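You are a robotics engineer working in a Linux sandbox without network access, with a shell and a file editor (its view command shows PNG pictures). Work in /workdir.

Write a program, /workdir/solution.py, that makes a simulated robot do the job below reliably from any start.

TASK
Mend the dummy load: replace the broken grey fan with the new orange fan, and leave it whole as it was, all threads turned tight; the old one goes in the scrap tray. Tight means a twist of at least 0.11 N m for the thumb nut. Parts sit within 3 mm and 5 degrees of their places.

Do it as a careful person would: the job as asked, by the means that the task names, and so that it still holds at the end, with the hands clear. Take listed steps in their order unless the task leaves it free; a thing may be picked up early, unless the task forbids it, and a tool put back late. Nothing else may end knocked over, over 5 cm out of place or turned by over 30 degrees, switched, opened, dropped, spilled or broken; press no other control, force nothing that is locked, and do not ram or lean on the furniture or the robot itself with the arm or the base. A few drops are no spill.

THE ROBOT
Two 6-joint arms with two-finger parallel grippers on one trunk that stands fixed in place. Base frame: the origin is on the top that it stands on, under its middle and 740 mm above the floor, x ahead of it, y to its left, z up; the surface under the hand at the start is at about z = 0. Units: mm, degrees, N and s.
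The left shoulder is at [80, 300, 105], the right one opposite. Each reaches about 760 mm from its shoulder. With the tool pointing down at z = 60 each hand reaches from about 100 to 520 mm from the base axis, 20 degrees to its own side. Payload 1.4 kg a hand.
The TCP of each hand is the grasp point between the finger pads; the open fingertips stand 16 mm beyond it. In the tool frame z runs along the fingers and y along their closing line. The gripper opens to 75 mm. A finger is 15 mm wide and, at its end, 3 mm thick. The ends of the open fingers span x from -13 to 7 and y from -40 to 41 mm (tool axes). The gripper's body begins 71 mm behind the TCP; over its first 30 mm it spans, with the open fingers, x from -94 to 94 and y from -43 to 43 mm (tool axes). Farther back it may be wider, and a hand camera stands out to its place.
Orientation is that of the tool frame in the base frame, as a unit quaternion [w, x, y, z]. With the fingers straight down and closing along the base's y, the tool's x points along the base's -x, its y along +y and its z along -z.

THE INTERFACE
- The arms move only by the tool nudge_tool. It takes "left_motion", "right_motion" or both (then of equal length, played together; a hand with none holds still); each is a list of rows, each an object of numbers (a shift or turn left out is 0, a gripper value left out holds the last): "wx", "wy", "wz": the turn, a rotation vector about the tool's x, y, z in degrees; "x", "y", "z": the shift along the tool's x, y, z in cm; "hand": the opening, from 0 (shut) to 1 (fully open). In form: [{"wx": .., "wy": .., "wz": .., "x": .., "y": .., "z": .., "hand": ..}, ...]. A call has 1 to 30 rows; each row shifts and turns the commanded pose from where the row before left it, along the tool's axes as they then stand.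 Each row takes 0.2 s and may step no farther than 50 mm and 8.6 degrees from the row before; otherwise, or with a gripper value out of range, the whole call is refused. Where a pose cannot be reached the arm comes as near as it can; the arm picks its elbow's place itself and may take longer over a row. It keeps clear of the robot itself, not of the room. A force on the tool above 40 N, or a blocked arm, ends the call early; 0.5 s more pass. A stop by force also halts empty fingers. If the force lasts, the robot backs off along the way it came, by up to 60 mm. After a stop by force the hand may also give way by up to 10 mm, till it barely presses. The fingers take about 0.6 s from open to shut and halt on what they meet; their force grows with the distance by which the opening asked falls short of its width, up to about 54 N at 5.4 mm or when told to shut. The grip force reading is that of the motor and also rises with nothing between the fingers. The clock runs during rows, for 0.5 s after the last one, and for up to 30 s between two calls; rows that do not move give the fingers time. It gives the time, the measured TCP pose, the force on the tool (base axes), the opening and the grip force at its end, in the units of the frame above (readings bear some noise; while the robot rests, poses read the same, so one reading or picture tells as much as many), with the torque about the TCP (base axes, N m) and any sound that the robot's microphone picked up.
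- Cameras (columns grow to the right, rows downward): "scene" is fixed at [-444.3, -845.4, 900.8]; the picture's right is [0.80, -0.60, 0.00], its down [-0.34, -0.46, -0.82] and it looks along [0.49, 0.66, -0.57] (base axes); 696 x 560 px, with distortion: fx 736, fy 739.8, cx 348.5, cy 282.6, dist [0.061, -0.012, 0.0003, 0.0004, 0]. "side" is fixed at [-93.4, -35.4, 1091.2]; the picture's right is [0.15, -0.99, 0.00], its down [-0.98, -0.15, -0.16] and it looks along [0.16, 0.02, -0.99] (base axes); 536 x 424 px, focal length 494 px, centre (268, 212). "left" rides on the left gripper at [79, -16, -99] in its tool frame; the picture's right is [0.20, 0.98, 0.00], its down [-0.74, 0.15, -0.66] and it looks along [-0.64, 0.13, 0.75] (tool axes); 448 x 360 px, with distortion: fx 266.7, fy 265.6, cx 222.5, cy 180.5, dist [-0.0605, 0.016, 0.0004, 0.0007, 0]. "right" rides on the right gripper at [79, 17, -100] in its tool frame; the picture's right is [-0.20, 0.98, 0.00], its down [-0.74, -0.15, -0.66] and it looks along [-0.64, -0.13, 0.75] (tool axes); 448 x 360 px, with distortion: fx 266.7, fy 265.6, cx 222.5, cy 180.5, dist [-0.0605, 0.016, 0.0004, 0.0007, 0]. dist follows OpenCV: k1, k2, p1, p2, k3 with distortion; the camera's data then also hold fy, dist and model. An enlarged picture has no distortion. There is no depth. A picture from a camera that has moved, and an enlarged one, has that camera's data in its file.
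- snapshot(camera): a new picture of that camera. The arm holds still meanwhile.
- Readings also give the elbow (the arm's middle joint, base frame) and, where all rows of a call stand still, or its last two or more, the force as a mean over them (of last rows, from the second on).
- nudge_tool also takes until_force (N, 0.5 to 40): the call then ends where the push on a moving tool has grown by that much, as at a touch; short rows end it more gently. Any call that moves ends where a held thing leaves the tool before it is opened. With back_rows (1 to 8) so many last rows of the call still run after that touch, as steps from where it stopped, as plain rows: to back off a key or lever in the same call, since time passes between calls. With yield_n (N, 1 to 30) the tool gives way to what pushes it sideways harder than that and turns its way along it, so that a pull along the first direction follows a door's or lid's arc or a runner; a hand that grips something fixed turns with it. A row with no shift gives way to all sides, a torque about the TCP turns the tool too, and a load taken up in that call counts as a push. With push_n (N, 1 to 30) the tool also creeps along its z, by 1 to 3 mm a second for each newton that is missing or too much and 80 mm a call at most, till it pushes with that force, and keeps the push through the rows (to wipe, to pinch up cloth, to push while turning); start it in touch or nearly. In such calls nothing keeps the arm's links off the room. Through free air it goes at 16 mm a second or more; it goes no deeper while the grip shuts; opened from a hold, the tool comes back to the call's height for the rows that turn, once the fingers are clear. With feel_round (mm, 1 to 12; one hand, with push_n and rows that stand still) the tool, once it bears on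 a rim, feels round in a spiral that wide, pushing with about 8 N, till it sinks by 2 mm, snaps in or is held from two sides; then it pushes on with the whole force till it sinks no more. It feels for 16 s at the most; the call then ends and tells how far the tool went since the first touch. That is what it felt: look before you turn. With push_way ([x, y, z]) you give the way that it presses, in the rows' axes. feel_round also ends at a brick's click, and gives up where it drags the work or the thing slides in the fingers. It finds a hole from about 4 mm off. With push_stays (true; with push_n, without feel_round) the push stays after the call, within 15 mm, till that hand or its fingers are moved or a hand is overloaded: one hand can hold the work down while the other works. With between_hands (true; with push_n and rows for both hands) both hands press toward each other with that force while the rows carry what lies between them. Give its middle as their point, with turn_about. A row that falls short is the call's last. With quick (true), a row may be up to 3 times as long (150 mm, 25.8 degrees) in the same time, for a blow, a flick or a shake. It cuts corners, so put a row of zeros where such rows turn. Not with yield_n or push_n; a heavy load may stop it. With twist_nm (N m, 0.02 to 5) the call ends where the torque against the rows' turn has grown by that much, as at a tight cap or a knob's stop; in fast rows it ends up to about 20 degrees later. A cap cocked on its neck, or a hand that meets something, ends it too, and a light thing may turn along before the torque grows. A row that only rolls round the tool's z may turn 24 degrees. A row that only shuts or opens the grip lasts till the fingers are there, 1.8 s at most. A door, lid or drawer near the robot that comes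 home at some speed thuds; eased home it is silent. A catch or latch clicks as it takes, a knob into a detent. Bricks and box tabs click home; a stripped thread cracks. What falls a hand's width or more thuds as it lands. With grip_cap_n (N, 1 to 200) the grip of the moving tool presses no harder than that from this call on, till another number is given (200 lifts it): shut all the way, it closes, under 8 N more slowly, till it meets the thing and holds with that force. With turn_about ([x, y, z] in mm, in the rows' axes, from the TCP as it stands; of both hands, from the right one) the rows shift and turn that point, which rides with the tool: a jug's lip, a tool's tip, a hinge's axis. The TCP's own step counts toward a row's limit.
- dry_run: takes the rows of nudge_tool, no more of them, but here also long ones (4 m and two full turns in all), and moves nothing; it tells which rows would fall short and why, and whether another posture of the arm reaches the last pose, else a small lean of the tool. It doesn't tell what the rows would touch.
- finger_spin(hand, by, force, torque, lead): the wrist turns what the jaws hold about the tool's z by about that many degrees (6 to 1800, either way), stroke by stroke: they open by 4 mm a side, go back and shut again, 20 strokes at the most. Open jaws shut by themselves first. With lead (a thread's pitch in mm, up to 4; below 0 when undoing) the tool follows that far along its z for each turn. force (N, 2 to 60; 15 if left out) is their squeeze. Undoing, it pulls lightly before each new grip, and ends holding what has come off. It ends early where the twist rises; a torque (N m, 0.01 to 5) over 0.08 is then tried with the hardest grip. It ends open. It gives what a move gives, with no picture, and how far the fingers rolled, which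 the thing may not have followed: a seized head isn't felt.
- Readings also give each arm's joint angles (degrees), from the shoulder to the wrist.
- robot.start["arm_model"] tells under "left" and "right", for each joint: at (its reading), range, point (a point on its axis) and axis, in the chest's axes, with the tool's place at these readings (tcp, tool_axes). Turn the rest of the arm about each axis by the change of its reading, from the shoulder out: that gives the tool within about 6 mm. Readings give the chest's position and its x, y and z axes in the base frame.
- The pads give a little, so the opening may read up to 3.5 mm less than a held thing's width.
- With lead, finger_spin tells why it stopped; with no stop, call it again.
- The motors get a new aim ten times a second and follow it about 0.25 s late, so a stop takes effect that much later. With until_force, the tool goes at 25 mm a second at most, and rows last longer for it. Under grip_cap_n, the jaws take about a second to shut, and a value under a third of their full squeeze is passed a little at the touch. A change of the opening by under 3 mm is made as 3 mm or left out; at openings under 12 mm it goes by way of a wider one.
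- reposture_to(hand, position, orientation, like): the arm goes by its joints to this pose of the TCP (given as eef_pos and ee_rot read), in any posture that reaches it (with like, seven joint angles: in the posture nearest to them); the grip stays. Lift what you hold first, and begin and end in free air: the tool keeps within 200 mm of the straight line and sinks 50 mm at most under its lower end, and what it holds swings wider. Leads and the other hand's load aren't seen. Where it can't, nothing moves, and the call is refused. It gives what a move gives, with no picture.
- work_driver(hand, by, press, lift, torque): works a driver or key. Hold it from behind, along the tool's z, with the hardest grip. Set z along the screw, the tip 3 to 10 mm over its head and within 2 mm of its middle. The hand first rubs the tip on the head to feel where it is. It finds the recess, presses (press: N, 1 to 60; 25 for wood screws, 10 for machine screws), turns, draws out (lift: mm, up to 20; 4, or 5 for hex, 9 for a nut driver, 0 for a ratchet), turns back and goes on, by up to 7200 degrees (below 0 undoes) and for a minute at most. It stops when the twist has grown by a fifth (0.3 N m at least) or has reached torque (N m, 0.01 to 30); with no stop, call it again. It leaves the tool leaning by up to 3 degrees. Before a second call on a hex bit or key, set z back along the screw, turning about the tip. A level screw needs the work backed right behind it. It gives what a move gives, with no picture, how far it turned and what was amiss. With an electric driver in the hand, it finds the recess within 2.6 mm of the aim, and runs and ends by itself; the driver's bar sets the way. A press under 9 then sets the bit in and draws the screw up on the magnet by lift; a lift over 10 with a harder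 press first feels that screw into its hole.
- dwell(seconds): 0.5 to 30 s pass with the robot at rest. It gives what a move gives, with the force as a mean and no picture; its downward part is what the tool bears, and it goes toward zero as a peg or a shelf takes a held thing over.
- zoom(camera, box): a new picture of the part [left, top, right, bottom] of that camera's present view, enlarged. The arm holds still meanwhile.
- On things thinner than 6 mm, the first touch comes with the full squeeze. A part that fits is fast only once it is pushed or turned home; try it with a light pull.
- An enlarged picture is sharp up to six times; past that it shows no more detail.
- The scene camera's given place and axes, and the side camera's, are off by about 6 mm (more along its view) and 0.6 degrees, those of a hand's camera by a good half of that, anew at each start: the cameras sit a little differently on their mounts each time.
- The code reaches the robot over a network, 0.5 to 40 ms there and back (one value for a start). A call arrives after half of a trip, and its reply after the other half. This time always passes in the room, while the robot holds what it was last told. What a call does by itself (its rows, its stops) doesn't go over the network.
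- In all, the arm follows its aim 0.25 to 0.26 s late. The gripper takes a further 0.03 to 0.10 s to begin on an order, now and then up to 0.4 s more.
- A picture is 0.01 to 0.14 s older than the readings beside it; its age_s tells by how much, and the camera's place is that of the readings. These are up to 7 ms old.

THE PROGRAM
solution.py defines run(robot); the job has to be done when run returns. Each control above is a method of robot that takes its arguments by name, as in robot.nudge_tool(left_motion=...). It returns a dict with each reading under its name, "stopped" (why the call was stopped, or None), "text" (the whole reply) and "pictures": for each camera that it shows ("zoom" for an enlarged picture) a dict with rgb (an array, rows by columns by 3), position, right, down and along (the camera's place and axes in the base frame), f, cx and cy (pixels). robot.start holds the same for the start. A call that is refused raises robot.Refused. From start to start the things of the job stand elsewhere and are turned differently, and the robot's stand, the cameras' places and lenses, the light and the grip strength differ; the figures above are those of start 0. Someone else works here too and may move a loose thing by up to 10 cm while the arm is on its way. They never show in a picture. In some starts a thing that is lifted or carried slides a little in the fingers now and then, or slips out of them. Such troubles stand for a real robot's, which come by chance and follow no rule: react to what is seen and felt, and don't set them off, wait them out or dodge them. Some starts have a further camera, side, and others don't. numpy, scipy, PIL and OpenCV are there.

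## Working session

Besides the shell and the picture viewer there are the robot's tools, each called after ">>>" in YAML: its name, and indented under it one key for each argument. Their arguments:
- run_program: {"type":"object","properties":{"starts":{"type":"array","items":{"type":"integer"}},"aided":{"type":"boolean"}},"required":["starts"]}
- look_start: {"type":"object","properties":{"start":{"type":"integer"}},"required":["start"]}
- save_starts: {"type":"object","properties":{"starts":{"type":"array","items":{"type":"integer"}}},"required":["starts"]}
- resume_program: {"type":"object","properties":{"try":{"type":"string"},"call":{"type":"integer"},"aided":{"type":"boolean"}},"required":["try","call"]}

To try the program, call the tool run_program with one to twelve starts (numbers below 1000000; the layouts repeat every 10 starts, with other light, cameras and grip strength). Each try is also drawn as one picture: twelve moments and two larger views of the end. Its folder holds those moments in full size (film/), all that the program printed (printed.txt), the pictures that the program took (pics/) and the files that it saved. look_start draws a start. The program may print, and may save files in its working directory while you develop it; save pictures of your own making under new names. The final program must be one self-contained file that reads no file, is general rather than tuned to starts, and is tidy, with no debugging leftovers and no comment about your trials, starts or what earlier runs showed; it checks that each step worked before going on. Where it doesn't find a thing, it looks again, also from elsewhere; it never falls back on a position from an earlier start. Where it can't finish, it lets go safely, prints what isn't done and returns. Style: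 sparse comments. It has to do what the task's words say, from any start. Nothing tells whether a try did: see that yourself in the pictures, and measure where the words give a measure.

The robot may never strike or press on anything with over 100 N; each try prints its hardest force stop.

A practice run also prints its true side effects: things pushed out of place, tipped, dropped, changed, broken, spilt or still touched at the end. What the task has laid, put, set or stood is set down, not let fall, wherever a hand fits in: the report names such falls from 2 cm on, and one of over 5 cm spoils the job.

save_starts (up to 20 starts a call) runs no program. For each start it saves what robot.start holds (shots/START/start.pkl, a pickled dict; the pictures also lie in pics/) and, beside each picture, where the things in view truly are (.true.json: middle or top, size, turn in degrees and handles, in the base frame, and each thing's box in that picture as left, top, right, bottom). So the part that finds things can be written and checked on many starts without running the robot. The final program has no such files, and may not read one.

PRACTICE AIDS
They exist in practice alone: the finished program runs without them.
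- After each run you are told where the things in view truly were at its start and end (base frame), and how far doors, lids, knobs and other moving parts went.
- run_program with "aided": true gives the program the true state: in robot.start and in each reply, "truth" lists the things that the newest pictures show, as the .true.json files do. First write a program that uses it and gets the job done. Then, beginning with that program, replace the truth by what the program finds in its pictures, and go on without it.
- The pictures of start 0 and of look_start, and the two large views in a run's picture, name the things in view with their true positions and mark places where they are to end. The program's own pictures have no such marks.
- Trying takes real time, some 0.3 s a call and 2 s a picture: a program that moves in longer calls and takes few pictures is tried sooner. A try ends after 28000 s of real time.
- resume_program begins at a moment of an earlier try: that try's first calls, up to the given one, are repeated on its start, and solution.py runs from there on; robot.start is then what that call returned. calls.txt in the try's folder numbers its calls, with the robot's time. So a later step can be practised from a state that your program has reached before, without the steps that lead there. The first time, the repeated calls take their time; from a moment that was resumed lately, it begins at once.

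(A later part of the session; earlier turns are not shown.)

```bash
cd /workdir; sed -n 1,400p dev/p8_job.py
```

```text
# ---------------------------------------------------------------- the job

CLEAR = 16.0


def turns(x, y, z, step=30):
    return np.array([flat(x, y, z, a) for a in range(0, 360, step)])


def heading(T):
    """The yaw of a tool that points down."""
    return np.degrees(np.arctan2(-T[0, 1], T[1, 1]))


def outward(arm, bearing, reach, z, roll=0.0):
    b = np.radians(bearing)
    return down(*arm.chain.base + reach * np.array([np.cos(b), np.sin(b)]), z, bearing + roll)


class Job:
    def __init__(self, robot):
        self.robot = robot
        self.arms = [Arm(robot, side) for side in ("left", "right")]
        self.hands = {arm.side: arm for arm in self.arms}
        self.fixed = [camera for camera in robot.start["pictures"] if camera not in self.hands]
        self.room = Room(self.arms)
        self.eyes = Eyes(self.arms)
        self.main = None

    # Finding

    def survey(self):
        room = self.room
        pics = {camera: Picture(data) for camera, data in self.robot.start["pictures"].items()}
        colours = [table_colour(pic, ground(8, 0, (0, 400), (-350, 350))) for pic in pics.values()]
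        colours = [colour for colour in colours if colour is not None]
        if not colours:
            raise Trouble("the table cannot be made out")
        room.table_colour = np.median(colours, 0)
        room.table = table_outline([pics[camera] for camera in self.fixed], room.table_colour)
        room.leaflet.X = find_leaflet(list(pics.values()), room.table_colour, room.table)
        for thing in (room.load, room.tray, room.new):
            self.seek(thing, pics if not any(arm.calibrated for arm in self.arms) else None)

    def photograph(self, camera, view=None, points=None):
        if camera in self.hands:
            return self.hands[camera].picture(points)
        return photograph(self.robot, camera, view, points)

    def seek(self, thing, pics=None):
        """Finds a thing anew: with the cameras as they stand, then with a hand's camera from other places."""
        room = self.room
        last = room.where(thing)
        thing.X = thing.seat = None
        strayed = last is not None and thing in room.parts
        P = ground(20).reshape(-1, 3)
        P = P[within(room.table, P) & (np.min([norm(P[:, :2] - arm.chain.base, axis=1) for arm in self.arms], 0) < 600)]

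        def prior(Q):
            return np.ones(len(Q)) if last is None else 0.05 + 1 / (1 + (norm(Q[:, :2] - last[:2, 3], axis=1) / 120) ** 4)

        chance, visited, finds = prior(P), [], []
        cameras = [arm.side for arm in self.arms if last is not None and norm(gap(arm.tool, last)[:2]) < 250] + self.fixed
        for attempt in range(10):
            candidates = []
            for camera, pic in (pics or {camera: self.photograph(camera) for camera in cameras}).items():
                masks = tints(pic, room.table_colour)
                bare, seen = sampled(pic, P[:, None], masks["table"])
                chance[((bare > 0.9) & seen)[:, 0]] *= 0.05
                visited.append(pic.eye)
                for other in room.standing([room.load, room.tray, room.leaflet, room.stand]) if thing in room.parts else ():
                    if other.tint[0] == thing.tint[0] or thing is room.old and other is room.new:
                        corners = pic.project(apply(room.where(other), other.model.points))
                        cv2.fillConvexPoly(masks[thing.tint[0]], cv2.convexHull(np.int32(corners)), 0)
                found = spots(pic, masks, thing, room)
                found[:, 0] *= prior(found[:, 1:])
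                trust = 1.0 if camera in self.fixed else 10.0 if self.hands[camera].calibrated else 0.2
                candidates += [(trust * score, score, x, y, camera, pic) for score, x, y in sorted(found.tolist())[-3:]]
            for rank, (_, score, x, y, camera, pic) in enumerate(sorted(candidates, key=lambda c: -c[0])[:3 + strayed]):
                likely = self.identify(thing, camera, pic, x, y, strayed and camera in self.hands and rank < 2)
                chance += 10 * (score + 0.5 * bool(likely)) * (norm(P[:, :2] - (x, y), axis=1) < 45) / (1 + attempt) ** 2
                # A stray part may lie anyhow; only a hand's camera shows that well enough.
                finds += [] if strayed and camera in self.fixed else likely
                if any(find[0] > (0.7 if thing in room.parts else 0.5) for find in finds):
                    break
            if finds and max(find[0] for find in finds) > (0.65 - 0.05 * attempt) * strayed:
                _, thing.X, thing.doubt = max(finds, key=lambda find: find[0])
                if thing is room.load:
                    self.eyes.move_anchor(thing.X, thing.doubt)
                    self.choose_main()
                return
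            pics, cameras = None, [self.go_and_see(P, chance, visited).side] + (self.fixed if attempt % 3 == 0 else [])
        thing.X = last
        raise Lost(thing, "cannot be found")

    def identify(self, thing, camera, view, x, y, anyhow):
        """Takes a closer look at a spot of the thing's colour. Lists how it may lie there: likeness, pose, doubt."""
        room, arm, height = self.room, self.hands.get(camera), thing.tint[1]
        model, finds = room.assembly() if thing is room.load else thing.model, []
        for floor in FLOORS if thing in room.parts else (0,):
            p = view.at_height(view.project((x, y, height)), floor + height) - height * UP
            if floor and min(abs(room.floor(thing, p + d) - floor) for d in circle(0, 0, 0, 8, 6)) > 2:
                continue
            corners = [p + d for z in (0, model.points[:, 2].max()) for d in circle(0, 0, z, thing.radius + 30, 8)]
            pic = self.photograph(camera, view, corners)
            radius, others, fits = min(thing.radius + 10, 40), arm.in_the_way() if arm else (), []
            masks = tints(pic, room.table_colour)
            for k, rest in enumerate(thing.rests):
                poses = [flat(*p, a) @ rest for a in (range(0, thing.period, 6) if abs(rest[2, 2]) > 0.9 else range(0, 360, 12))]
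                f = recognise(pic, model, poses, radius, others)
                X = f.X @ inv(rest)
                X = turned(X, np.degrees(np.cross(X[:3, 2], UP)), pic.eye) if arm else X
                fits.append((f.share - 0.02 * bool(k), f, flat(*X[:2, 3], floor, yaw_of(X)) @ rest))
            if anyhow and max(likeness for likeness, *_ in fits + finds) < 0.7:
                f = recognise(pic, model, [shifted(X, p) for X in thing.attitudes()], radius - 8, others, 10)
                f = recognise(pic, model, [f.X @ flat(0, 0, 0, a) for a in (0, *thing.alike)], 8, others, 10)
                fits.append((f.share - 0.08, f, f.X))
            for likeness, f, X in fits:
                likeness *= np.sqrt(min(f.count / len(model.edges(f.X, pic.eye)) / 0.7, 1))
                own, orange = (tinted(pic, masks[tint], thing, f.X, others) for tint in (thing.tint[0], "orange"))
                coloured = own > 0.15 and (thing is not room.old or orange < 0.1)
                say('identify', thing.name, camera, p, likeness, f.count, X[:3, 3], tilt_of(X), yaw_of(X), own, orange, 1 * room.could_lie(thing, X))
                if likeness > 0.5 and (thing not in room.parts or coloured and room.could_lie(thing, X)):
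                    finds.append((likeness, X, (max(VAGUE[0], 0.06 * norm(pic.eye - p)), VAGUE[1]) if arm else VAGUE))
        return finds

    def go_and_see(self, P, chance, visited):
        """Takes a hand to a new place, from where its camera sees the likeliest of the points."""
        room, views = self.room, []
        for arm in self.arms:
            poses = np.array([outward(arm, b, r, 155, roll) for b in range(-100, 101, 20) for r in (190, 260, 320, 370)
                              for roll in range(-100, 101, 40)])
            Q = arm.chain.solve(poses)
            ok = arm.slack(Q) > 4
            ok[ok] = (room.clearance(arm, Q[ok], arm.width, arm.held, wary=True) > 20) & (room.overhang(arm, Q[ok]) < 15)
            for T in poses[ok]:
                camera = T @ arm.mount
                x, y, z = apply(inv(camera), P).T
                shown = (np.abs(x) < 0.6 * z) & (y > -0.55 * z) & (y < np.where(np.abs(x) < 0.18 * z, 0.1, -0.15) * z)
                gain = chance @ (shown / (1 + (z / 450) ** 4)) / (1 + norm(gap(arm.tool, T)) / 500)
                views.append((gain * min(norm(visited - camera[:3, 3], axis=1).min() / 80, 1), arm, T, shown))
        for _, arm, T, shown in sorted(views, key=lambda view: -view[0])[:5]:
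            try:
                self.travel(arm, T, None if arm.held else 75)
            except NoWay:
                continue
            chance[shown] *= 0.3
            return arm
        raise Trouble("no hand can get to a place to look from")

    # Measuring

    def look(self, arm, thing):
        """Measures a thing that stands about where it was last seen."""
        room = self.room
        host = room.load if thing.seat is not None else thing
        alike = () if host.doubt == KNOWN else host.alike
        if host is room.load:
            x, y, yaw = self.eyes.anchor
            X = self.eyes.measure(arm, room.assembly(), flat(x, y, 0, yaw), None, alike, 0.55 if alike else 0.45)
        else:
            guess, play = (thing.X, (4, 8)) if room.askew(thing) else (room.level(thing), (0.6, 8 if thing.fallen else 0.25))
            others = room.neighbours(thing, guess[:3, 3]) if thing in room.parts else ()
            X = self.eyes.measure(arm, thing.model, guess, thing.doubt, alike, 0.55, *play, others)
        if X is None:
            raise Lost(host)
        host.X, host.doubt = X, KNOWN
        return room.where(thing)

    def in_tray(self, thing):
        p = apply(inv(self.room.tray.X), self.room.where(thing)[:3, 3])
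        return thing.in_hand is None and np.all(np.abs(p) < (60, 50, 30))

    def on_table(self, thing):
        return thing.in_hand is None and self.room.foot(thing)[2, 3] < 9 and not (self.room.askew(thing) or self.in_tray(thing))

    def look_in_hand(self, arm):
        if not (self.eyes.in_hand(arm) or self.eyes.in_hand(arm, (5, 8))):
            raise Trouble(f"the {arm.held.name} cannot be made out in the fingers")

    def look_on_load(self, arm, thing):
        """Measures how a part sits on the load: shift and turn from where it belongs."""
        room = self.room
        L = self.look(arm, room.load)
        guess = L @ thing.seat
        pic = arm.picture(apply(guess, thing.model.points), 8)
        spread = np.diag(np.square([0.4, 0.4, 3, 0.7, 0.7, 1.5]))
        f = self.eyes.match([pic], thing.model, guess, spread, arm.in_the_way() + [(room.assembly(thing), L)], 0.5)
        e = gap(thing.home, inv(L) @ f.X)
        if f.share < 0.5 or norm(e[:2]) > 3:
            thing.seat, thing.X = None, guess
            raise Lost(thing)
        thing.seat = thing.home @ (flat(0, 0, np.clip(e[2] - 0.4, 0, THREAD)) if thing in room.nuts else flat(*e[:2], 0, e[5]))
        return e

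    # Moving

    def travel(self, arm, T, width=None):
        if not arm.calibrated:
            self.wake(arm)
        other, goal = self.room.other(arm), arm.chain.solve(T)
        if other.tool[1, 3] / other.chain.base[1] < 0.5 or self.room.apart(arm, goal[None], other.joints)[0] < 50:
            self.rest(other, goal)
        try:
            path = self.room.route(arm, T, width or arm.width)
        except NoWay:
            self.room.barred.append((arm, T))
            raise
        self.check(arm, T, arm.follow(path, 2, width=width))

    def slide(self, arm, T, step=10.0):
        self.check(arm, T, arm.go(T, step))

    def check(self, arm, T, stopped):
        if stopped == SHORT:
            self.room.barred.append((arm, T))
            raise NoWay("a place is out of the arm's reach")
        if stopped:
            raise Trouble("the arm met something on its way")

    def wake(self, arm):
        if arm.tool[2, 3] < 140:
            self.lift(arm, 145 - arm.tool[2, 3])
        arm.calibrate()

    def lift(self, arm, by):
        """Raises the hand by that much, or as far as it goes."""
        poses = np.array([raised(arm.tool, z) for z in np.linspace(by, 0, 8)])
        reached = arm.slack(arm.chain.solve(poses, np.tile(arm.joints, (8, 1)))) > 1
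        if reached.any():
            arm.go(poses[reached.argmax()], 12)

    def rest(self, arm, q):
        """Takes the hand up and out of the way of the other arm, which is to stand at q."""
        room, side = self.room, np.sign(arm.chain.base[1])
        poses = np.array([outward(arm, side * b, r, z) for b in range(-50, 31, 10) for r in (180, 240) for z in (155, 125)])
        Q = arm.chain.solve(poses)
        poses, Q = poses[arm.slack(Q) > 3], Q[arm.slack(Q) > 3]
        merit = room.clearance(arm, Q, 75).clip(None, 40) - 5 * room.overhang(arm, Q) + poses[:, :3, 3] @ (0, side / 10, 0.1)
        T = poses[np.argmax(merit + room.apart(arm, Q, q).clip(None, 100) / 2)]
        if norm(gap(arm.tool, T)[:3]) > 20 and arm.follow(room.route(arm, T, arm.width)):
            raise Trouble("the arm met something on its way")

    def bear_down(self, arm, T):
        """Lowers the tool to about T until what it holds rests on something."""
        for depth in (3, 6, 10, 14):
            self.slide(arm, raised(T, -depth), 4)
            if arm.tool[2, 3] > T[2, 3] - depth + 1.8:
                return
        raise Trouble("there is nothing to set it on")

    # Taking and putting

    def rise(self, X):
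        """How far a thing at X is lifted before it is carried off."""
        return max(STUD_TOP + 12 - X[2, 3], 12.0) + 40 * norm(X[2, :2]) if X[2, 3] > 40 else 40.0

    def merits(self, thing, poses):
        """For each arm and each grasp, its merit at the best of the poses; deep grasps are better."""
        tools, rise = poses[:, None] @ thing.grasps, max(self.rise(poses[0]), 35)
        return np.array([self.room.merit(arm, tools, thing, rise).max(0) + 0.5 * (arm is self.main)
                         for arm in self.arms]) - (thing.rest @ thing.grasps)[:, 2, 3] / 20

    def plan(self, thing, goals, loss):
        """An arm and a grasp that serve both where the thing is and at one of the goals; None if that loses too much."""
        here, there = self.merits(thing, self.room.where(thing)[None]), self.merits(thing, goals)
        i, k = np.unravel_index(np.argmax(here + there), here.shape)
        if here[i, k] + there[i, k] > here.max() + there.max() - loss:
            return self.arms[i], thing.grasps[k]

    def relay(self, thing, goals):
        """Poses on the table where the thing can be put so that a new grasp takes it to one of the goals."""
        room, X = self.room, self.room.where(thing)
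        first, second = (merit > merit.max() - 1.5 for merit in (self.merits(thing, X[None]), self.merits(thing, goals)))
        spots = room.free_spots(thing)
        far = sum(np.min([norm(spots - a.chain.base, axis=1) for a, ok in zip(self.arms, oks) if ok.any()]
                         + [np.full(len(spots), 999)], 0).clip(300) ** 2 for oks in (first, second))
        best, most = None, -np.inf
        for x, y in spots[np.argsort(far / 300 + norm(spots - X[:2, 3], axis=1) / 5)[:12]]:
            poses = turns(x, y, 0) @ thing.rest
            there = [room.merit(a, poses[:, None] @ thing.grasps, thing, 40) + (a is self.main) for a in self.arms]
            leave, take = (np.max([np.where(ok, m, -np.inf).max(1) for m, ok in zip(there, oks)], 0)
                           for oks in (first, second))
            merit = leave + take
            if merit.max() > most + 0.3:
                best, most = poses[merit > merit.max() - 0.3], merit.max()
        if best is None:
            raise Trouble(f"no hand can bring the {thing.name} to its place")
        return best

    def parking(self, thing, arm):
        room, base = self.room, arm.chain.base
        spots = room.free_spots(thing)
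        middle = arm.tool[:2, 3] if room.load.X is None else room.load.X[:2, 3]
        cost = norm(spots - middle, axis=1) + 2 * np.abs(norm(spots - base, axis=1) - 240).clip(60)
        # The ground between the arms stays free for handing things on.
        cost += 3 * (430 - norm(spots - base * (1, -1), axis=1)).clip(0, 70) + 3 * (130 - spots[:, 0]).clip(0)
        cost -= 2 * room.distance(np.c_[spots, np.full(len(spots), 10)], [thing]).clip(0, thing.radius + 70)
        grasp = inv(thing.in_hand) if arm.held is thing else thing.grasps[0]
        for least, share in ((1.5, 0.3), (-5, 0)):
            for x, y in spots[np.argsort(cost)[:200]]:
                poses = turns(x, y, 0) @ thing.rest
                if np.mean(room.merit(arm, poses @ grasp, thing, 40) > least) > share:
                    return poses
        raise Trouble(f"there is no room to put the {thing.name} down")

    def reach_round(self, arm, thing, grasp):
        """Brings the open fingers round the thing; False if it turns out to lie otherwise than thought."""
        room = self.room
        X = room.where(thing)
        over = apply(X, thing.model.points)[:, 2].max() + 36 - (X @ grasp)[2, 3]
        self.travel(arm, raised(X @ grasp, max(self.rise(X), 35, over * (thing.seat is None))), thing.opening)
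        if norm(gap(X, self.look(arm, thing)) / (12, 12, 12, 20, 20, 10)) > 1:
            return False
        for height in (24, 0):
            T = raised(room.where(thing) @ grasp, height)
            self.slide(arm, T)
            for _ in range(3):
                T = raised(self.look(arm, thing) @ grasp, height)
                if norm(gap(arm.tool, T) / (1.5, 1.5, 2, 2, 2, 1.5)) < 1:
                    break
                arm.settle(T, (0.8, 0.8, 1.0, 1, 1, 0.8), tries=2)
                if height:
                    break
        if norm(gap(arm.tool, T) / (4, 4, 4, 5, 5, 5)) > 1:
            raise Trouble(f"the fingers do not get round the {thing.name}")
        return True

    def take(self, arm, thing, grasp):
        room = self.room
        if not self.reach_round(arm, thing, grasp):
            return
        tool = arm.tool
        arm.grip(0, 40)
        # The scrap fan may as well be held across its plug.
        if not -4.5 < arm.width - thing.width < (9 if thing is room.old and thing.seat is None else 2):
            arm.grip(thing.opening)
            raise Lost(thing if thing.seat is None else room.load)
        if thing.seat is not None and not self.comes_off(arm, 18 if thing is room.old else 8):
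            arm.grip(thing.opening)
            raise Trouble(f"the {thing.name} does not come off")
        self.pick_up(arm, thing, tool)

    def free_up(self, thing):
        """Lifts a thing out of a corner with whatever grip there is room for, and lays it on open ground."""
        room, tools = self.room, []
        for yaw in range(0, 360, 10):
            T = down(*apply(thing.X, thing.model.centre), yaw)
            _, across, deep = apply(inv(T) @ thing.X, thing.model.points).T
            touch = max(deep[side * across > np.max(side * across) - 1.5].min() for side in (1, -1))
            if np.ptp(across) < thing.opening - 6:
                tools.append(T @ pose((0, (across.max() + across.min()) / 2, touch - 9)))
        merits = [(merit, arm, T) for arm in self.arms if tools for merit, T in zip(room.merit(arm, np.array(tools), thing, 40), tools)]
        merit, arm, T = max(merits, key=lambda m: m[0], default=(-np.inf, None, None))
        if np.isinf(merit):
            raise Lost(thing, "lies where no hand gets at it")
        if self.reach_round(arm, thing, inv(thing.X) @ T):
            T, X = arm.tool, thing.X
            arm.grip(0, 20)
            arm.held, thing.in_hand = thing, inv(T) @ X
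            self.slide(arm, raised(T, self.rise(X)), 6)
            T = self.best_goal(arm, self.parking(thing, arm)) @ inv(thing.in_hand)
            self.travel(arm, raised(T, 40))
            self.slide(arm, raised(T, 14))
            self.bear_down(arm, raised(T, 6))
            raise Lost(self.let_go(arm))

    def comes_off(self, arm, most=6):
        """Pulls ever harder, up to about that force (N), and tells if the hand rose freely."""
        T = arm.tool
        for pull in range(5, 18, 3):
            stopped = arm.go(raised(T, pull), 3, still=2)
            force = -arm.reply[arm.side + "_wrist_force"][2]
            say('pull', pull, arm.tool[2, 3] - T[2, 3], arm.reply[arm.side + '_wrist_force'])
            if not stopped and force < 6 and arm.tool[2, 3] > T[2, 3] + 2.5:
                return True
            if stopped or force > most:
                break
        arm.go(T, 5)
        return False

    def pick_up(self, arm, thing, tool):
        """Lifts the thing, which the fingers gripped with the tool at that pose."""
        X = self.room.where(thing)
        arm.held, thing.seat, thing.in_hand = thing, None, inv(tool) @ X
        thing.in_hand[1, 3] = 0
        self.slide(arm, raised(tool, self.rise(X)), 6)
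        try:
            self.look_in_hand(arm)
        except Trouble:
            self.slide(arm, tool, 6)
            raise Lost(self.let_go(arm))

    def best_goal(self, arm, goals):
        thing = arm.held
        merit = self.room.merit(arm, goals @ inv(thing.in_hand), thing, self.rise(goals[0]))
        return goals[merit.argmax()] if np.isfinite(merit.max()) else None
```

```bash
cd /workdir; sed -n 401,800p dev/p8_job.py; cat dev/harness.py
```

```text
    def let_go(self, arm):
        arm.resync()
        thing = arm.release()
        arm.grip(thing.opening)
        return thing

    def bare(self, arm, thing, X):
        """Whether the hand's camera shows nothing but table where the thing is to stand."""
        P = np.vstack([circle(*X[:2, 3], 0, r, 16) for r in np.linspace(3, thing.radius + 10, 4)])
        pic = arm.picture()
        table, seen = (a[:, 0] for a in sampled(pic, P[:, None], tints(pic, self.room.table_colour)["table"]))
        standing = [(t.model, self.room.where(t)) for t in self.room.standing([self.room.stand])]
        seen &= ~covered(pic.eye, P, arm.in_the_way() + standing, 4.0)
        say('bare', seen.sum(), np.sum(seen & (table < 0.5)))
        return np.sum(seen & (table < 0.5)) < 3 + 0.1 * seen.sum()

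    def set_down(self, arm, goals, tray=None):
        room, thing = self.room, arm.held
        goal = self.best_goal(arm, goals)
        if goal is None:
            raise Trouble(f"the {thing.name} cannot be put there as it is held")
        self.travel(arm, raised(goal @ inv(thing.in_hand), self.rise(goal)))
        self.look_in_hand(arm)
        if tray:
            before = tray.X
            goal = self.look(arm, tray) @ inv(before) @ goal
        elif not self.bare(arm, thing, goal):
            room.shunned.append(goal[:2, 3])
            raise Trouble("something lies in the way")
        T = goal @ inv(thing.in_hand)
        self.slide(arm, raised(T, 8))
        self.bear_down(arm, T)
        self.let_go(arm)
        self.slide(arm, raised(arm.tool, 35), 12)
        thing.X, thing.doubt = room.level(thing), KNOWN
        if arm.tool[2, 2] < -0.8:
            self.look(arm, thing)

    def holder(self, thing):
        return next((arm for arm in self.arms if arm.held is thing), None)

    def bring(self, thing, goals):
        """Gets the thing, upright, into a hand that can put it at one of the goals()."""
        for _ in thing.rests:
            if thing.fallen:
                self.tip_up(thing)
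        return self.fetch(thing, goals, 4)

    def tip_up(self, thing):
        """Turns a fallen thing upright; one that is upside down, onto its side."""
        inverted = thing.rest[2, 2] < -0.9
        if inverted and not self.holder(thing):
            spins = thing.X @ turns(0, 0, 0)
            merits = [self.merits(thing, X[None]).max(0) for X in spins]
            thing.X = spins[np.argmax([max(merit[0] + 10, merit.max()) for merit in merits])]
        spots = self.room.free_spots(thing)
        reach = np.min([norm(spots - arm.chain.base, axis=1) for arm in self.arms], 0)
        cost = norm(spots - thing.X[:2, 3], axis=1) + 3 * np.abs(reach - 280).clip(40)
        goals = np.vstack([turns(x, y, 0) for x, y in spots[np.argsort(cost)[:60:4]]])
        goals = goals @ pose(R=rot((0, SHY, 0))) @ thing.rests[thing.fallen - 1 if inverted else 0]
        self.set_down(self.fetch(thing, lambda: goals, 7), goals)

    def fetch(self, thing, goals, loss):
        """Gets the thing into a hand that can put it at one of the goals(), regrasping on the table if need be."""
        relays = 0
        for _ in range(8):
            arm = self.holder(thing)
            if arm and self.best_goal(arm, goals()) is not None:
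                return arm
            if arm:
                self.set_down(arm, self.parking(thing, arm))
            elif thing.seat is None and np.isinf(self.merits(thing, thing.X[None]).max()):
                self.free_up(thing)
            elif plan := self.plan(thing, goals(), loss if relays < 2 else np.inf):
                self.take(plan[0], thing, plan[1])
            else:
                between = self.relay(thing, goals())
                arm, grasp = self.plan(thing, between, np.inf)
                self.take(arm, thing, grasp)
                if arm.held:
                    relays += 1
                    self.set_down(arm, between)
        raise Trouble(f"the {thing.name} could not be taken")

    def park(self, thing):
        if not self.on_table(thing):
            goals = self.parking(thing, self.holder(thing) or self.main)
            self.set_down(self.bring(thing, lambda: goals), goals)

    def scrap(self, thing):
        tray = self.room.tray
        places = np.vstack([turns(x, y, TRAY_FLOOR) for x, y in ((0, 0), (18, 0), (-18, 0), (0, 12), (0, -12))])
        places = np.array([X for X in places if np.all(np.abs(apply(X, thing.lattice)[:, :2]) < (60, 50))])
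        if not self.in_tray(thing) or np.isfinite(self.merits(thing, thing.X[None]).max()):
            arm = self.bring(thing, lambda: tray.X @ places)
            self.set_down(arm, tray.X @ places, tray)
        if not self.in_tray(thing):
            raise Trouble(f"the {thing.name} is not in the tray")

    # The studs

    def mount(self, thing):
        room, nut = self.room, thing in self.room.nuts
        places = thing.home @ (turns(0, 0, THREAD) if nut else np.eye(4)[None])
        arm = self.bring(thing, lambda: room.load.X @ places)
        merit = room.merit(arm, room.load.X @ places @ inv(thing.in_hand), thing, self.rise(places[0]))
        # A nut is set on with the wrist wound back, so that its first stroke is a long one.
        stroke = np.cumprod([np.isfinite(np.roll(merit, k)) for k in range(min(len(merit), 7))], 0).sum(0)
        place = places[np.argmax(merit + stroke)]
        entry = STUD_TOP - place[2, 3]
        for attempt in range(5):
            self.travel(arm, self.holding(arm, place, entry + 14))
            self.line_up(arm, place, entry + 3)
            self.slide(arm, self.holding(arm, place, entry - 4), 2)
            self.look_in_hand(arm)
            e = self.off(arm, place)
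            say('lowered', e, entry, arm.reply[arm.side + '_wrist_force'], brief())
            if norm(e[:2]) < 2.5 and (self.start_thread(arm, place) if nut else e[2] < entry - 1.3 and self.seat(arm, place)):
                break
            self.slide(arm, raised(arm.tool, entry + 6 - self.off(arm, place)[2]), 4)
        else:
            raise Trouble(f"the {thing.name} does not go onto the studs")
        self.let_go(arm)
        thing.seat = raised(thing.home, (THREAD - 0.3) * nut)
        if not nut or arm is not self.main:
            self.slide(arm, raised(arm.tool, 25), 8)
            e = self.look_on_load(arm, thing)
            say('mounted', e, brief())

    def holding(self, arm, place, height):
        """The tool's pose that holds the thing that high over a place on the load."""
        return self.room.load.X @ raised(place, height) @ inv(arm.held.in_hand)

    def off(self, arm, place):
        """Measures the shift and turn of the held thing from a place on the load."""
        return gap(place, inv(self.look(arm, self.room.load)) @ arm.tool @ arm.held.in_hand)

    def line_up(self, arm, place, height):
        self.look_in_hand(arm)
        if norm(self.off(arm, place)[:2]) > 20:
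            raise Lost(self.room.load)
        self.slide(arm, self.holding(arm, place, height + 3), 14)
        self.look(arm, self.room.load)
        for _ in range(5):
            arm.settle(self.holding(arm, place, height), point=arm.held.in_hand[:3, 3], tries=3)
            e = self.off(arm, place)
            say('aligned', e)
            if norm(e[:2]) < 0.7 and abs(e[5]) < 0.8:
                return

    def seat(self, arm, place):
        """Lowers a part along the studs and presses it home."""
        self.slide(arm, self.holding(arm, place, -3), 5)
        for force in (8, 15, 22) if arm.held is self.room.new else (0, 8):
            if force:
                arm.nudge([{"x": 0.0}] * 10, push_n=force, push_way=(-arm.tool[2, :3]).tolist())
            self.look_in_hand(arm)
            e = self.off(arm, place)
            say('pushed', force, e, arm.reply[arm.side + '_wrist_force'], brief())
            if e[2] < 1.2:
                return True
        return False

    def start_thread(self, arm, place):
        """Gives the nut a first stroke, and tells by a light pull whether the thread has taken."""
        arm.grip(0, 20)
        poses = np.array([self.holding(arm, place @ flat(0, 0, 0, -a), -2) for a in range(0, 204, 7)])
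        arm.follow(list(itertools.takewhile(lambda q: arm.slack(q) > 3, arm.chain.solve(poses))), 2, twist_nm=0.15)
        say('started', arm.reply[arm.side + '_wrist_force'], brief())
        return not self.comes_off(arm)

    def over(self, nut, yaw, lift=0.0):
        """The tool's pose for turning the nut."""
        return self.room.load.X @ down(*nut.home[:2, 3], GUARD_TOP + 34 + lift, yaw)

    def roll_range(self, arm, nut):
        """The least and the greatest yaw, in the load's frame, between which the hand can roll on the nut."""
        room = self.room
        middle = arm.chain.bearing((room.load.X @ nut.home)[:3, 3]) - yaw_of(room.load.X)
        yaws = middle + np.arange(-128, 129, 4)
        Q, above = (arm.chain.solve(np.array([self.over(nut, yaw, lift) for yaw in yaws])) for lift in (0, CLEAR))
        ok = (arm.slack(Q) > 3) & (arm.slack(above) > 3)
        ok[ok] = room.clearance(arm, Q[ok], nut.opening, but=[room.load, *room.parts]) > 15
        runs = [list(run) for good, run in itertools.groupby(range(len(ok)), ok.__getitem__) if good]
        run = max(runs, key=len, default=[0])
        return yaws[run[0]], yaws[run[-1]]

    def arc(self, nut, start, end, lift):
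        return [self.over(nut, yaw, lift) for yaw in np.linspace(start, end, int(abs(end - start) / 22) + 2)[1:]]

    def roll(self, arm, poses, **options):
        return arm.follow(arm.chain.solve(np.array(poses)), quick=True, **options)

    def yaw_between(self, arm, low, high):
        middle = (low + high) / 2
        return middle + wrap(heading(arm.tool) - yaw_of(self.room.load.X) - middle)

    def reach_nut(self, nut):
        """Brings the open fingers over the nut; gives the range to roll in and the present yaw."""
        arm = self.main
        T = self.over(nut, 0)
        if norm(gap(arm.tool, T)[:2]) > 5 or arm.tool[2, 3] > T[2, 3] + CLEAR + 5 or arm.tool[2, 2] > -0.99:
            middle = lambda height: self.over(nut, np.mean(self.roll_range(arm, nut)), height)
            for _ in range(4):
                self.travel(arm, middle(28), nut.opening)
                self.look(arm, nut)
                if norm(gap(arm.tool, middle(28))[:2]) < 20:
                    break
            self.slide(arm, middle(CLEAR))
            self.look(arm, nut)
        low, high = self.roll_range(arm, nut)
        if high - low < 60:
            raise Trouble("the hand has no room to turn a thumb nut")
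        return low, high, self.yaw_between(arm, low, high)

    def regrip(self, arm, nut, start, end, force, look):
        """Rolls the open fingers back above the nut, lowers them round its head and shuts them."""
        poses = [self.over(nut, start, CLEAR), *self.arc(nut, start, end, CLEAR)]
        poses += [self.over(nut, end, lift) for lift in (CLEAR, CLEAR / 2, 0)]
        if self.roll(arm, poses, still=2) or norm(gap(arm.tool, poses[-1])[:3]) > 7:
            raise Trouble("the fingers do not get round a thumb nut")
        if look:
            e = self.look_on_load(arm, nut)
            say('nut', e, gap(arm.tool, self.over(nut, end)))
        # The fingertips have to stay clear of the guard's dome.
        arm.settle(self.over(nut, end), (3.5, 3.5, 1.4, 3, 3, 5), tries=3)
        say('grip', gap(arm.tool, self.over(nut, end)))
        arm.grip(0, force)
        if not -4.5 < arm.width - nut.width < 2:
            arm.grip(nut.opening)
            raise Lost(self.room.load)

    def unscrew(self, nut):
        """Turns the nut till it is off the thread, and lifts it."""
        arm = self.main
        low, high, yaw = self.reach_nut(nut)
        for stroke in range(25):
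            self.regrip(arm, nut, yaw, low, 30 if stroke else 200, stroke % 3 == 0)
            if self.roll(arm, self.arc(nut, low, high, 0.5), still=2, twist_nm=0.3 if stroke else 0.5):
                arm.grip(nut.opening)
                raise Trouble("a thumb nut does not turn")
            nut.seat = raised(nut.home, min(nut.seat[2, 3] - GUARD_TOP + PITCH * (high - low) / 360, THREAD))
            yaw, tool = high, arm.tool
            if nut.seat[2, 3] > GUARD_TOP + THREAD - 0.6 and self.comes_off(arm):
                return self.pick_up(arm, nut, tool)
            arm.grip(nut.opening)
        raise Trouble("a thumb nut does not come off")

    def twist(self, arm):
        """The twist that the fingers put on the nut, less the wrist's own friction."""
        readings = [arm.reply] + [arm.note(self.robot.dwell(seconds=0.5)) for _ in range(2)]
        return np.mean([r[arm.side + "_moment"][2] for r in readings]) - 0.06

    def tighten(self, arm, nut, yaw, low):
        """Turns on in small steps while the twist grows; tells whether it has got high enough."""
        arm.resync()
        arm.grip(0, 200)
        for step in range(15):
            if yaw < low + 4:
                return False
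            yaw -= 4
            arm.follow(arm.chain.solve(np.array([self.over(nut, yaw + a) for a in (2, 0)])))
            twist = self.twist(arm)
            say('twist', yaw - low, twist, (arm.aim - arm.q)[5])
            if twist > TWIST or (step > 3 and twist < 0.05):
                return twist > TWIST
        return False

    def screw(self, nut):
        """Turns the nut till it is tight, as felt twice with the wrist at different rolls."""
        arm = self.main
        low, high, yaw = self.reach_nut(nut)
        tight = 0
        for stroke in range(30):
            start = high if not tight or yaw < (low + high) / 2 else (low + yaw) / 2
            self.regrip(arm, nut, yaw, start, 20, stroke % 3 == 0)
            stopped = tight or self.roll(arm, self.arc(nut, start, low, -0.5), twist_nm=0.12)
            tight = tight + 1 if stopped and self.tighten(arm, nut, self.yaw_between(arm, low, high), low) else 0
            if stopped:
                arm.resync()
            arm.grip(nut.opening)
            yaw = self.yaw_between(arm, low, high)
            nut.seat = raised(nut.home, max(nut.seat[2, 3] - GUARD_TOP - PITCH * (start - yaw) / 360, 0))
            if tight == 2:
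                self.slide(arm, raised(arm.tool, 20), 12)
                e = self.look_on_load(arm, nut)
                say('tight', e, brief())
                if e[2] < 3.3:
                    return
                self.unscrew(nut)
                raise Trouble("a thumb nut has jammed on its way down")
        raise Trouble("a thumb nut does not get tight")

    def choose_main(self):
        spans = [min(np.ptp(self.roll_range(arm, nut)) for nut in self.room.nuts)
                 - norm(self.room.load.X[:2, 3] - arm.chain.base) / 5 for arm in self.arms]
        self.main = self.arms[int(np.argmax(spans))]

    # The steps

    def take_off(self, nut):
        if nut.seat is not None:
            self.unscrew(nut)
        self.park(nut)

    def put_on(self, thing):
        if thing.seat is None:
            self.mount(thing)
        if thing in self.room.nuts:
            self.screw(thing)

    def steps(self):
        room = self.room
        return [("find the things", self.survey),
                *((f"take off thumb nut {i + 1}", self.take_off, nut) for i, nut in enumerate(room.nuts)),
                ("take off the guard", self.park, room.guard),
                ("put the grey fan in the tray", self.scrap, room.old),
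                ("fit the orange fan", self.put_on, room.new),
                ("fit the guard", self.put_on, room.guard),
                *((f"fit and tighten thumb nut {i + 1}", self.put_on, nut) for i, nut in enumerate(room.nuts))]

    def back_off(self):
        for arm in self.arms:
            if arm.calibrated and arm.tool[2, 3] < 135:
                if not arm.held and 10 < arm.width < 65:
                    arm.grip(arm.width + 10)
                self.lift(arm, min(35, 140 - arm.tool[2, 3]))

    def recover(self, thing):
        room, arm = self.room, self.main
        if thing.home is not None and thing.X is not None and room.load.X is not None:
            if norm(gap(room.load.X @ thing.home, thing.X)[:2]) < 12:
                arm = min(self.arms, key=lambda a: norm(gap(a.tool, thing.X)[:3]))
                thing.seat = raised(thing.home, THREAD * (thing in room.nuts))
                try:
                    self.look_on_load(arm, thing)
                    return
                except Lost as lost:
                    if lost.thing is room.load:
                        thing.seat = None
        self.seek(thing)

    def insist(self, step, *things):
        lost = None
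        for attempt in range(7):
            try:
                if attempt:
                    self.back_off()
                if lost:
                    self.recover(lost)
                    lost = None
                return step(*things)
            except (Trouble, self.robot.Refused) as trouble:
                say('TROUBLE', repr(trouble), traceback.format_exc(limit=-3), brief())
                if attempt == 6:
                    raise
                lost = getattr(trouble, "thing", lost)

    def withdraw(self, arm):
        """Puts down what the hand still holds, and takes it away from the work."""
        if arm.held:
            self.set_down(arm, self.parking(arm.held, arm))
        if arm.calibrated:
            self.back_off()
            self.rest(arm, self.room.other(arm).joints)

    def do(self):
        steps = self.steps()
        try:
            while steps:
                self.insist(*steps[0][1:])
                say('done', steps[0][0], brief()); checkpoint(self, str(len(self.steps()) - len(steps)))
                steps.pop(0)
            print("Done: the orange fan is in, the guard and the nuts are back on, the grey fan is in the tray.")
        except Exception as trouble:
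            say('FAILED', traceback.format_exc(limit=-3))
            print(f"Stopped, as {trouble}. Not done:", ", ".join(step[0] for step in steps) + ".")
        for arm in self.arms:
            try:
                self.insist(self.withdraw, arm)
            except Exception as trouble:
                print(f"The {arm.side} hand stays where it is, as {trouble}.")


def run(robot):
    Job(robot).do()

# ======== development harness ========
import os, types, sys, pickle, time, json, traceback
np.set_printoptions(precision=2,suppress=True,linewidth=220)
_m=types.ModuleType(__name__); 
class Proxy:
    """Counts and logs the calls."""
    def __init__(s,robot): s._r=robot; s.start=robot.start; s.Refused=robot.Refused; s.n=0; s.h='left'; s.truth=robot.start.get('truth'); s.t=0
    def __reduce__(s): return (_proxy,())
    def __getattr__(s,name):
        def f(**k):
            s.n+=1
            o=getattr(s._r,name)(**k)
            if 'truth' in o: s.truth=o['truth']
            s.t=o.get('time_s',s.t)
            if name not in('zoom','snapshot','dry_run'):
                h=s.h=k.get('hand') or ('left' if 'left_motion' in k else 'right' if 'right_motion' in k else s.h)
                extra={a:b for a,b in o.items() if not a.startswith(('left_','right_','chest','left j','right j')) and a not in('text','truth','pictures','time_s','stops so far') and not a.startswith('stopped ') and b}
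                opts={a:b for a,b in k.items() if not a.endswith('_motion') and a not in('hand','position','orientation','like')}
                CALLS.write(f"#{s.n} t={s.t:.1f} {name} {h} rows={len(k.get(h+'_motion',[]))} {opts} p={o[h+'_eef_pos']} q={o[h+'_joint angles']} F={o[h+'_wrist_force']} M={o[h+'_moment']} w={o[h+'_gripper_width']} g={o[h+'_grip_force']} {extra}\n"); CALLS.flush()
                if extra and 'torque grew' not in str(extra): print(f"   #{s.n} {name} {opts} w={o[h+'_gripper_width']} {str(list(extra.values())[0])[:110]}")
            return o
        return f
def _proxy(): return PROXY
def begin(robot):
    global PROXY,CALLS
    CALLS=open('moves.txt','w'); PROXY=Proxy(robot); os.makedirs('fits',exist_ok=True)
    _m.__dict__.update(globals()); sys.modules[__name__]=_m
    return PROXY
def checkpoint(job,name):
    pickle.dump((job,PROXY.n),open(f'cp_{name}.pkl','wb')); print(f'[{name} #{PROXY.n} t={PROXY.t:.0f}]',end=' ')
def restore(path):
    job,PROXY.n=pickle.load(open(path,'rb')); return job
def overlay(pic,items,z=2):
    im=cv2.resize(np.clip(pic.rgb,0,255).astype(np.uint8)[:,:,::-1],None,fx=z,fy=z,interpolation=cv2.INTER_CUBIC).copy()
    for model,X,others in items:
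        E,uv,n=in_picture(pic,model.edges(X,pic.eye,others),X)
        if not len(E): continue
        off,clear=find_edges(pic,E,uv,n,2)
        for p,o,c in zip(uv,off,clear):
            q=((p+.5)*z-.5)*16
            cv2.circle(im,(int(q[0]),int(q[1])),14,(0,255,255) if (abs(o)<1 and c>.3) else (255,0,255),-1,cv2.LINE_AA,4)
    return im
_match=Eyes.match; NFIT=[0]
def match_logged(self,pics,model,guess,spread,others,least=0.55):
    t=time.process_time(); f=_match(self,pics,model,guess,spread,others,least); NFIT[0]+=1
    who=sys._getframe(1).f_code.co_name; name=f'fits/{PROXY.n:04d}_{NFIT[0]:03d}_{who}'
    CALLS.write(f"    fit {name} share={f.share:.2f} n={f.count} d={gap(guess@pose(model.centre),f.X@pose(model.centre))} sd={np.sqrt(np.diag(f.cov))} cpu={time.process_time()-t:.1f}\n")
    cv2.imwrite(name+'.jpg',overlay(pics[0],[(model,f.X,others)]))
    pickle.dump(dict(pics=[dict(rgb=p.rgb.astype(np.uint8),T=p.T,f=p.f,c=p.c,dist=p.dist) for p in pics],guess=guess,spread=spread,X=f.X,share=f.share,tool=others[0][1] if others else None,others=[o[1] for o in others]),open(name+'.pkl','wb'))
    return f
Eyes.match=match_logged
def true_pose(o,name,k=0):
    t=[t for t in o if t['name']==name and 'centre' in t][k]
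    X=flat(*t['centre'][:2],t['foot_top_z'][0],t['yaw'])
    return X@flat(0,3.5) if name in('new orange fan','broken grey fan') else X
QUIET=('crept','grip','identify','nut','pull','alike','hover','at 5','aligned','lowered','down','started','pushed','mounted','twist','bare','done','survey')
def say(*a):
    print(f'#{PROXY.n}',*(a[:2] if a[0] in('TROUBLE','tight') else a)) if a[0] not in QUIET else 0; CALLS.write('  '+' '.join(str(x) for x in a)+'\n')
def brief():
    return ' '.join(f"{t['name'].split()[-2][:3]}{[int(v) for v in t['centre']]}y{t['yaw']:.0f}t{t['tilt']}".replace(' ','') for t in PROXY.truth or [] if 'centre' in t and t['name'] not in('fan leaflet',))
def truth_survey(j,robot):
    r=j.room; rng=np.random.default_rng(1)
    for t,name in((r.load,'dummy load'),(r.new,'new orange fan'),(r.tray,'scrap tray'),(r.leaflet,'fan leaflet')):
        if any(x['name']==name for x in robot.truth): t.X=true_pose(robot.truth,name)@flat(*rng.normal(0,5,2),0,rng.normal(0,2))
    r.table=table_outline([Picture(robot.start['pictures']['scene'])],r.load.X[:2,3])
    j.eyes.move_anchor(r.load.X,VAGUE); j.choose_main()
```

```bash
cd /workdir; cp -r dev/p?_*.py dev/bak26/../ 2>/dev/null; mkdir -p dev/bak36; cp dev/p?_*.py dev/bak36/; awk 'length>120 && $0 !~ /^ *say\(/ {print FILENAME":"FNR": "length": "$0}' dev/p[0-8]_*.py; ls runs | tail -3; du -sh runs; df -h /workdir | tail -1
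```

```text
dev/p4_arm.py:169: 122:         hand += [(-44, 0, z, 40) for z in (-125, -175, -225)] + [(*self.mount[:3, 3] + (5, 0, -8), 20), (35, 0, -125, 18)]
dev/p5_world.py:38: 121:         alike: turns that leave it looking nearly the same, and have to be ruled out. height, lean: doubt about these."""
dev/p6_room.py:42: 127:             self.holds.append(np.array([inv(rest) @ pose((0, 0, 6), rot((0, lean, 0))) @ down(0, 0, 0, yaw) @ pose((1, 0, -13))
dev/p6_room.py:72: 131:         self.guard = Thing("guard", guard_model(), ("white", 7, 28), 90, 46, around(range(0, 360, 30), 0, 23), flat(0, 0, FAN_TOP))
dev/p6_room.py:119: 127:                 if t.doubt == KNOWN or t.seat is not None if norm(self.where(t)[:2, 3] - p[:2]) < t.radius + thing.radius + 30]
dev/p6_room.py:196: 124:             value -= 16 * (1 + flattened[ok, 2, 2]) + self.overhang(arm, Q[ok]) / 50 + (45 - arm.folded(Q[ok])).clip(0) / 12
dev/p6_room.py:257: 123:         options = [weigh(a + via(A, z, r) + via(T, z, r) + b) for z, (a, b) in zip(heights, ends) for r in (999, 290, 200)]
dev/p7_find.py:93: 133:     around = np.array([(x, y, 0) for x in along for y in (-112, 112)] + [(x, y, 0) for x in (-225, 225) for y in (-85, -30, 30, 85)])
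dev/p8_job.py:62: 122:             return np.ones(len(Q)) if last is None else 0.05 + 1 / (1 + (norm(Q[:, :2] - last[:2, 3], axis=1) / 120) ** 4)
dev/p8_job.py:65: 122:         cameras = [arm.side for arm in self.arms if last is not None and norm(gap(arm.tool, last)[:2]) < 250] + self.fixed
dev/p8_job.py:73: 124:                 for other in room.standing([room.load, room.tray, room.leaflet, room.stand]) if thing in room.parts else ():
dev/p8_job.py:83: 121:                 chance += 10 * (score + 0.5 * bool(likely)) * (norm(P[:, :2] - (x, y), axis=1) < 45) / (1 + attempt) ** 2
dev/p8_job.py:111: 129:                 poses = [flat(*p, a) @ rest for a in (range(0, thing.period, 6) if abs(rest[2, 2]) > 0.9 else range(0, 360, 12))]
dev/p8_job.py:137: 121:             ok[ok] = (room.clearance(arm, Q[ok], arm.width, arm.held, wary=True) > 20) & (room.overhang(arm, Q[ok]) < 15)
dev/p8_job.py:164: 125:             guess, play = (thing.X, (4, 8)) if room.askew(thing) else (room.level(thing), (0.6, 8 if thing.fallen else 0.25))
dev/p8_job.py:177: 128:         return thing.in_hand is None and self.room.foot(thing)[2, 3] < 9 and not (self.room.askew(thing) or self.in_tray(thing))
dev/p8_job.py:195: 127:         thing.seat = thing.home @ (flat(0, 0, np.clip(e[2] - 0.4, 0, THREAD)) if thing in room.nuts else flat(*e[:2], 0, e[5]))
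dev/p8_job.py:238: 124:         poses = np.array([outward(arm, side * b, r, z) for b in range(-50, 31, 10) for r in (180, 240) for z in (155, 125)])
dev/p8_job.py:241: 125:         merit = room.clearance(arm, Q, 75).clip(None, 40) - 5 * room.overhang(arm, Q) + poses[:, :3, 3] @ (0, side / 10, 0.1)
dev/p8_job.py:267: 121:         """An arm and a grasp that serve both where the thing is and at one of the goals; None if that loses too much."""
dev/p8_job.py:276: 121:         first, second = (merit > merit.max() - 1.5 for merit in (self.merits(thing, X[None]), self.merits(thing, goals)))
dev/p8_job.py:355: 136:         merits = [(merit, arm, T) for arm in self.arms if tools for merit, T in zip(room.merit(arm, np.array(tools), thing, 40), tools)]
dev/p8_job.py:518: 126:             if norm(e[:2]) < 2.5 and (self.start_thread(arm, place) if nut else e[2] < entry - 1.3 and self.seat(arm, place)):
036_start15
036_start17
036_start19
9.3G	runs
/dev/vda        252G   11G   71G  14% /
```

```bash
cd /workdir; dev/final; python3 - <<'E'
import ast,collections
src=open('/workdir/solution.py').read(); t=ast.parse(src)
# unused locals
for fn in ast.walk(t):
    if isinstance(fn,ast.FunctionDef):
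        st=collections.Counter(); ld=collections.Counter()
        for n in ast.walk(fn):
            if isinstance(n,ast.Name): (st if isinstance(n.ctx,ast.Store) else ld)[n.id]+=1
        un=[k for k in st if not ld[k] and k!='_']+[a.arg for a in fn.args.args if not ld[a.arg] and a.arg!='self']
        if un: print(fn.name,fn.lineno,un)
names=collections.Counter()
for n in ast.walk(t):
    if isinstance(n,ast.Name) and isinstance(n.ctx,ast.Load): names[n.id]+=1
    if isinstance(n,ast.Attribute) and isinstance(n.ctx,ast.Load): names[n.attr]+=1
for n in ast.walk(t):
    if isinstance(n,(ast.FunctionDef,ast.ClassDef)) and not names[n.name] and not n.name.startswith('__'): print('unused def',n.name)
    if isinstance(n,ast.Attribute) and isinstance(n.ctx,ast.Store) and not names[n.attr]: print('unused attr',n.attr)
for n in t.body:
    if isinstance(n,ast.Assign):
        for x in ast.walk(n):
            if isinstance(x,ast.Name) and isinstance(x.ctx,ast.Store) and not names[x.id]: print('unused const',x.id)
E
cat dev/ed.py
```

```text
mount 1793 ['attempt']
regrip 1902 ['e']
unused def tilt_of
def edit(p,*pairs):
    p='/workdir/dev/'+p; s=open(p).read()
    for a,b in pairs:
        assert s.count(a)==1,(p,s.count(a),a)
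        s=s.replace(a,b)
    open(p,'w').write(s)
```

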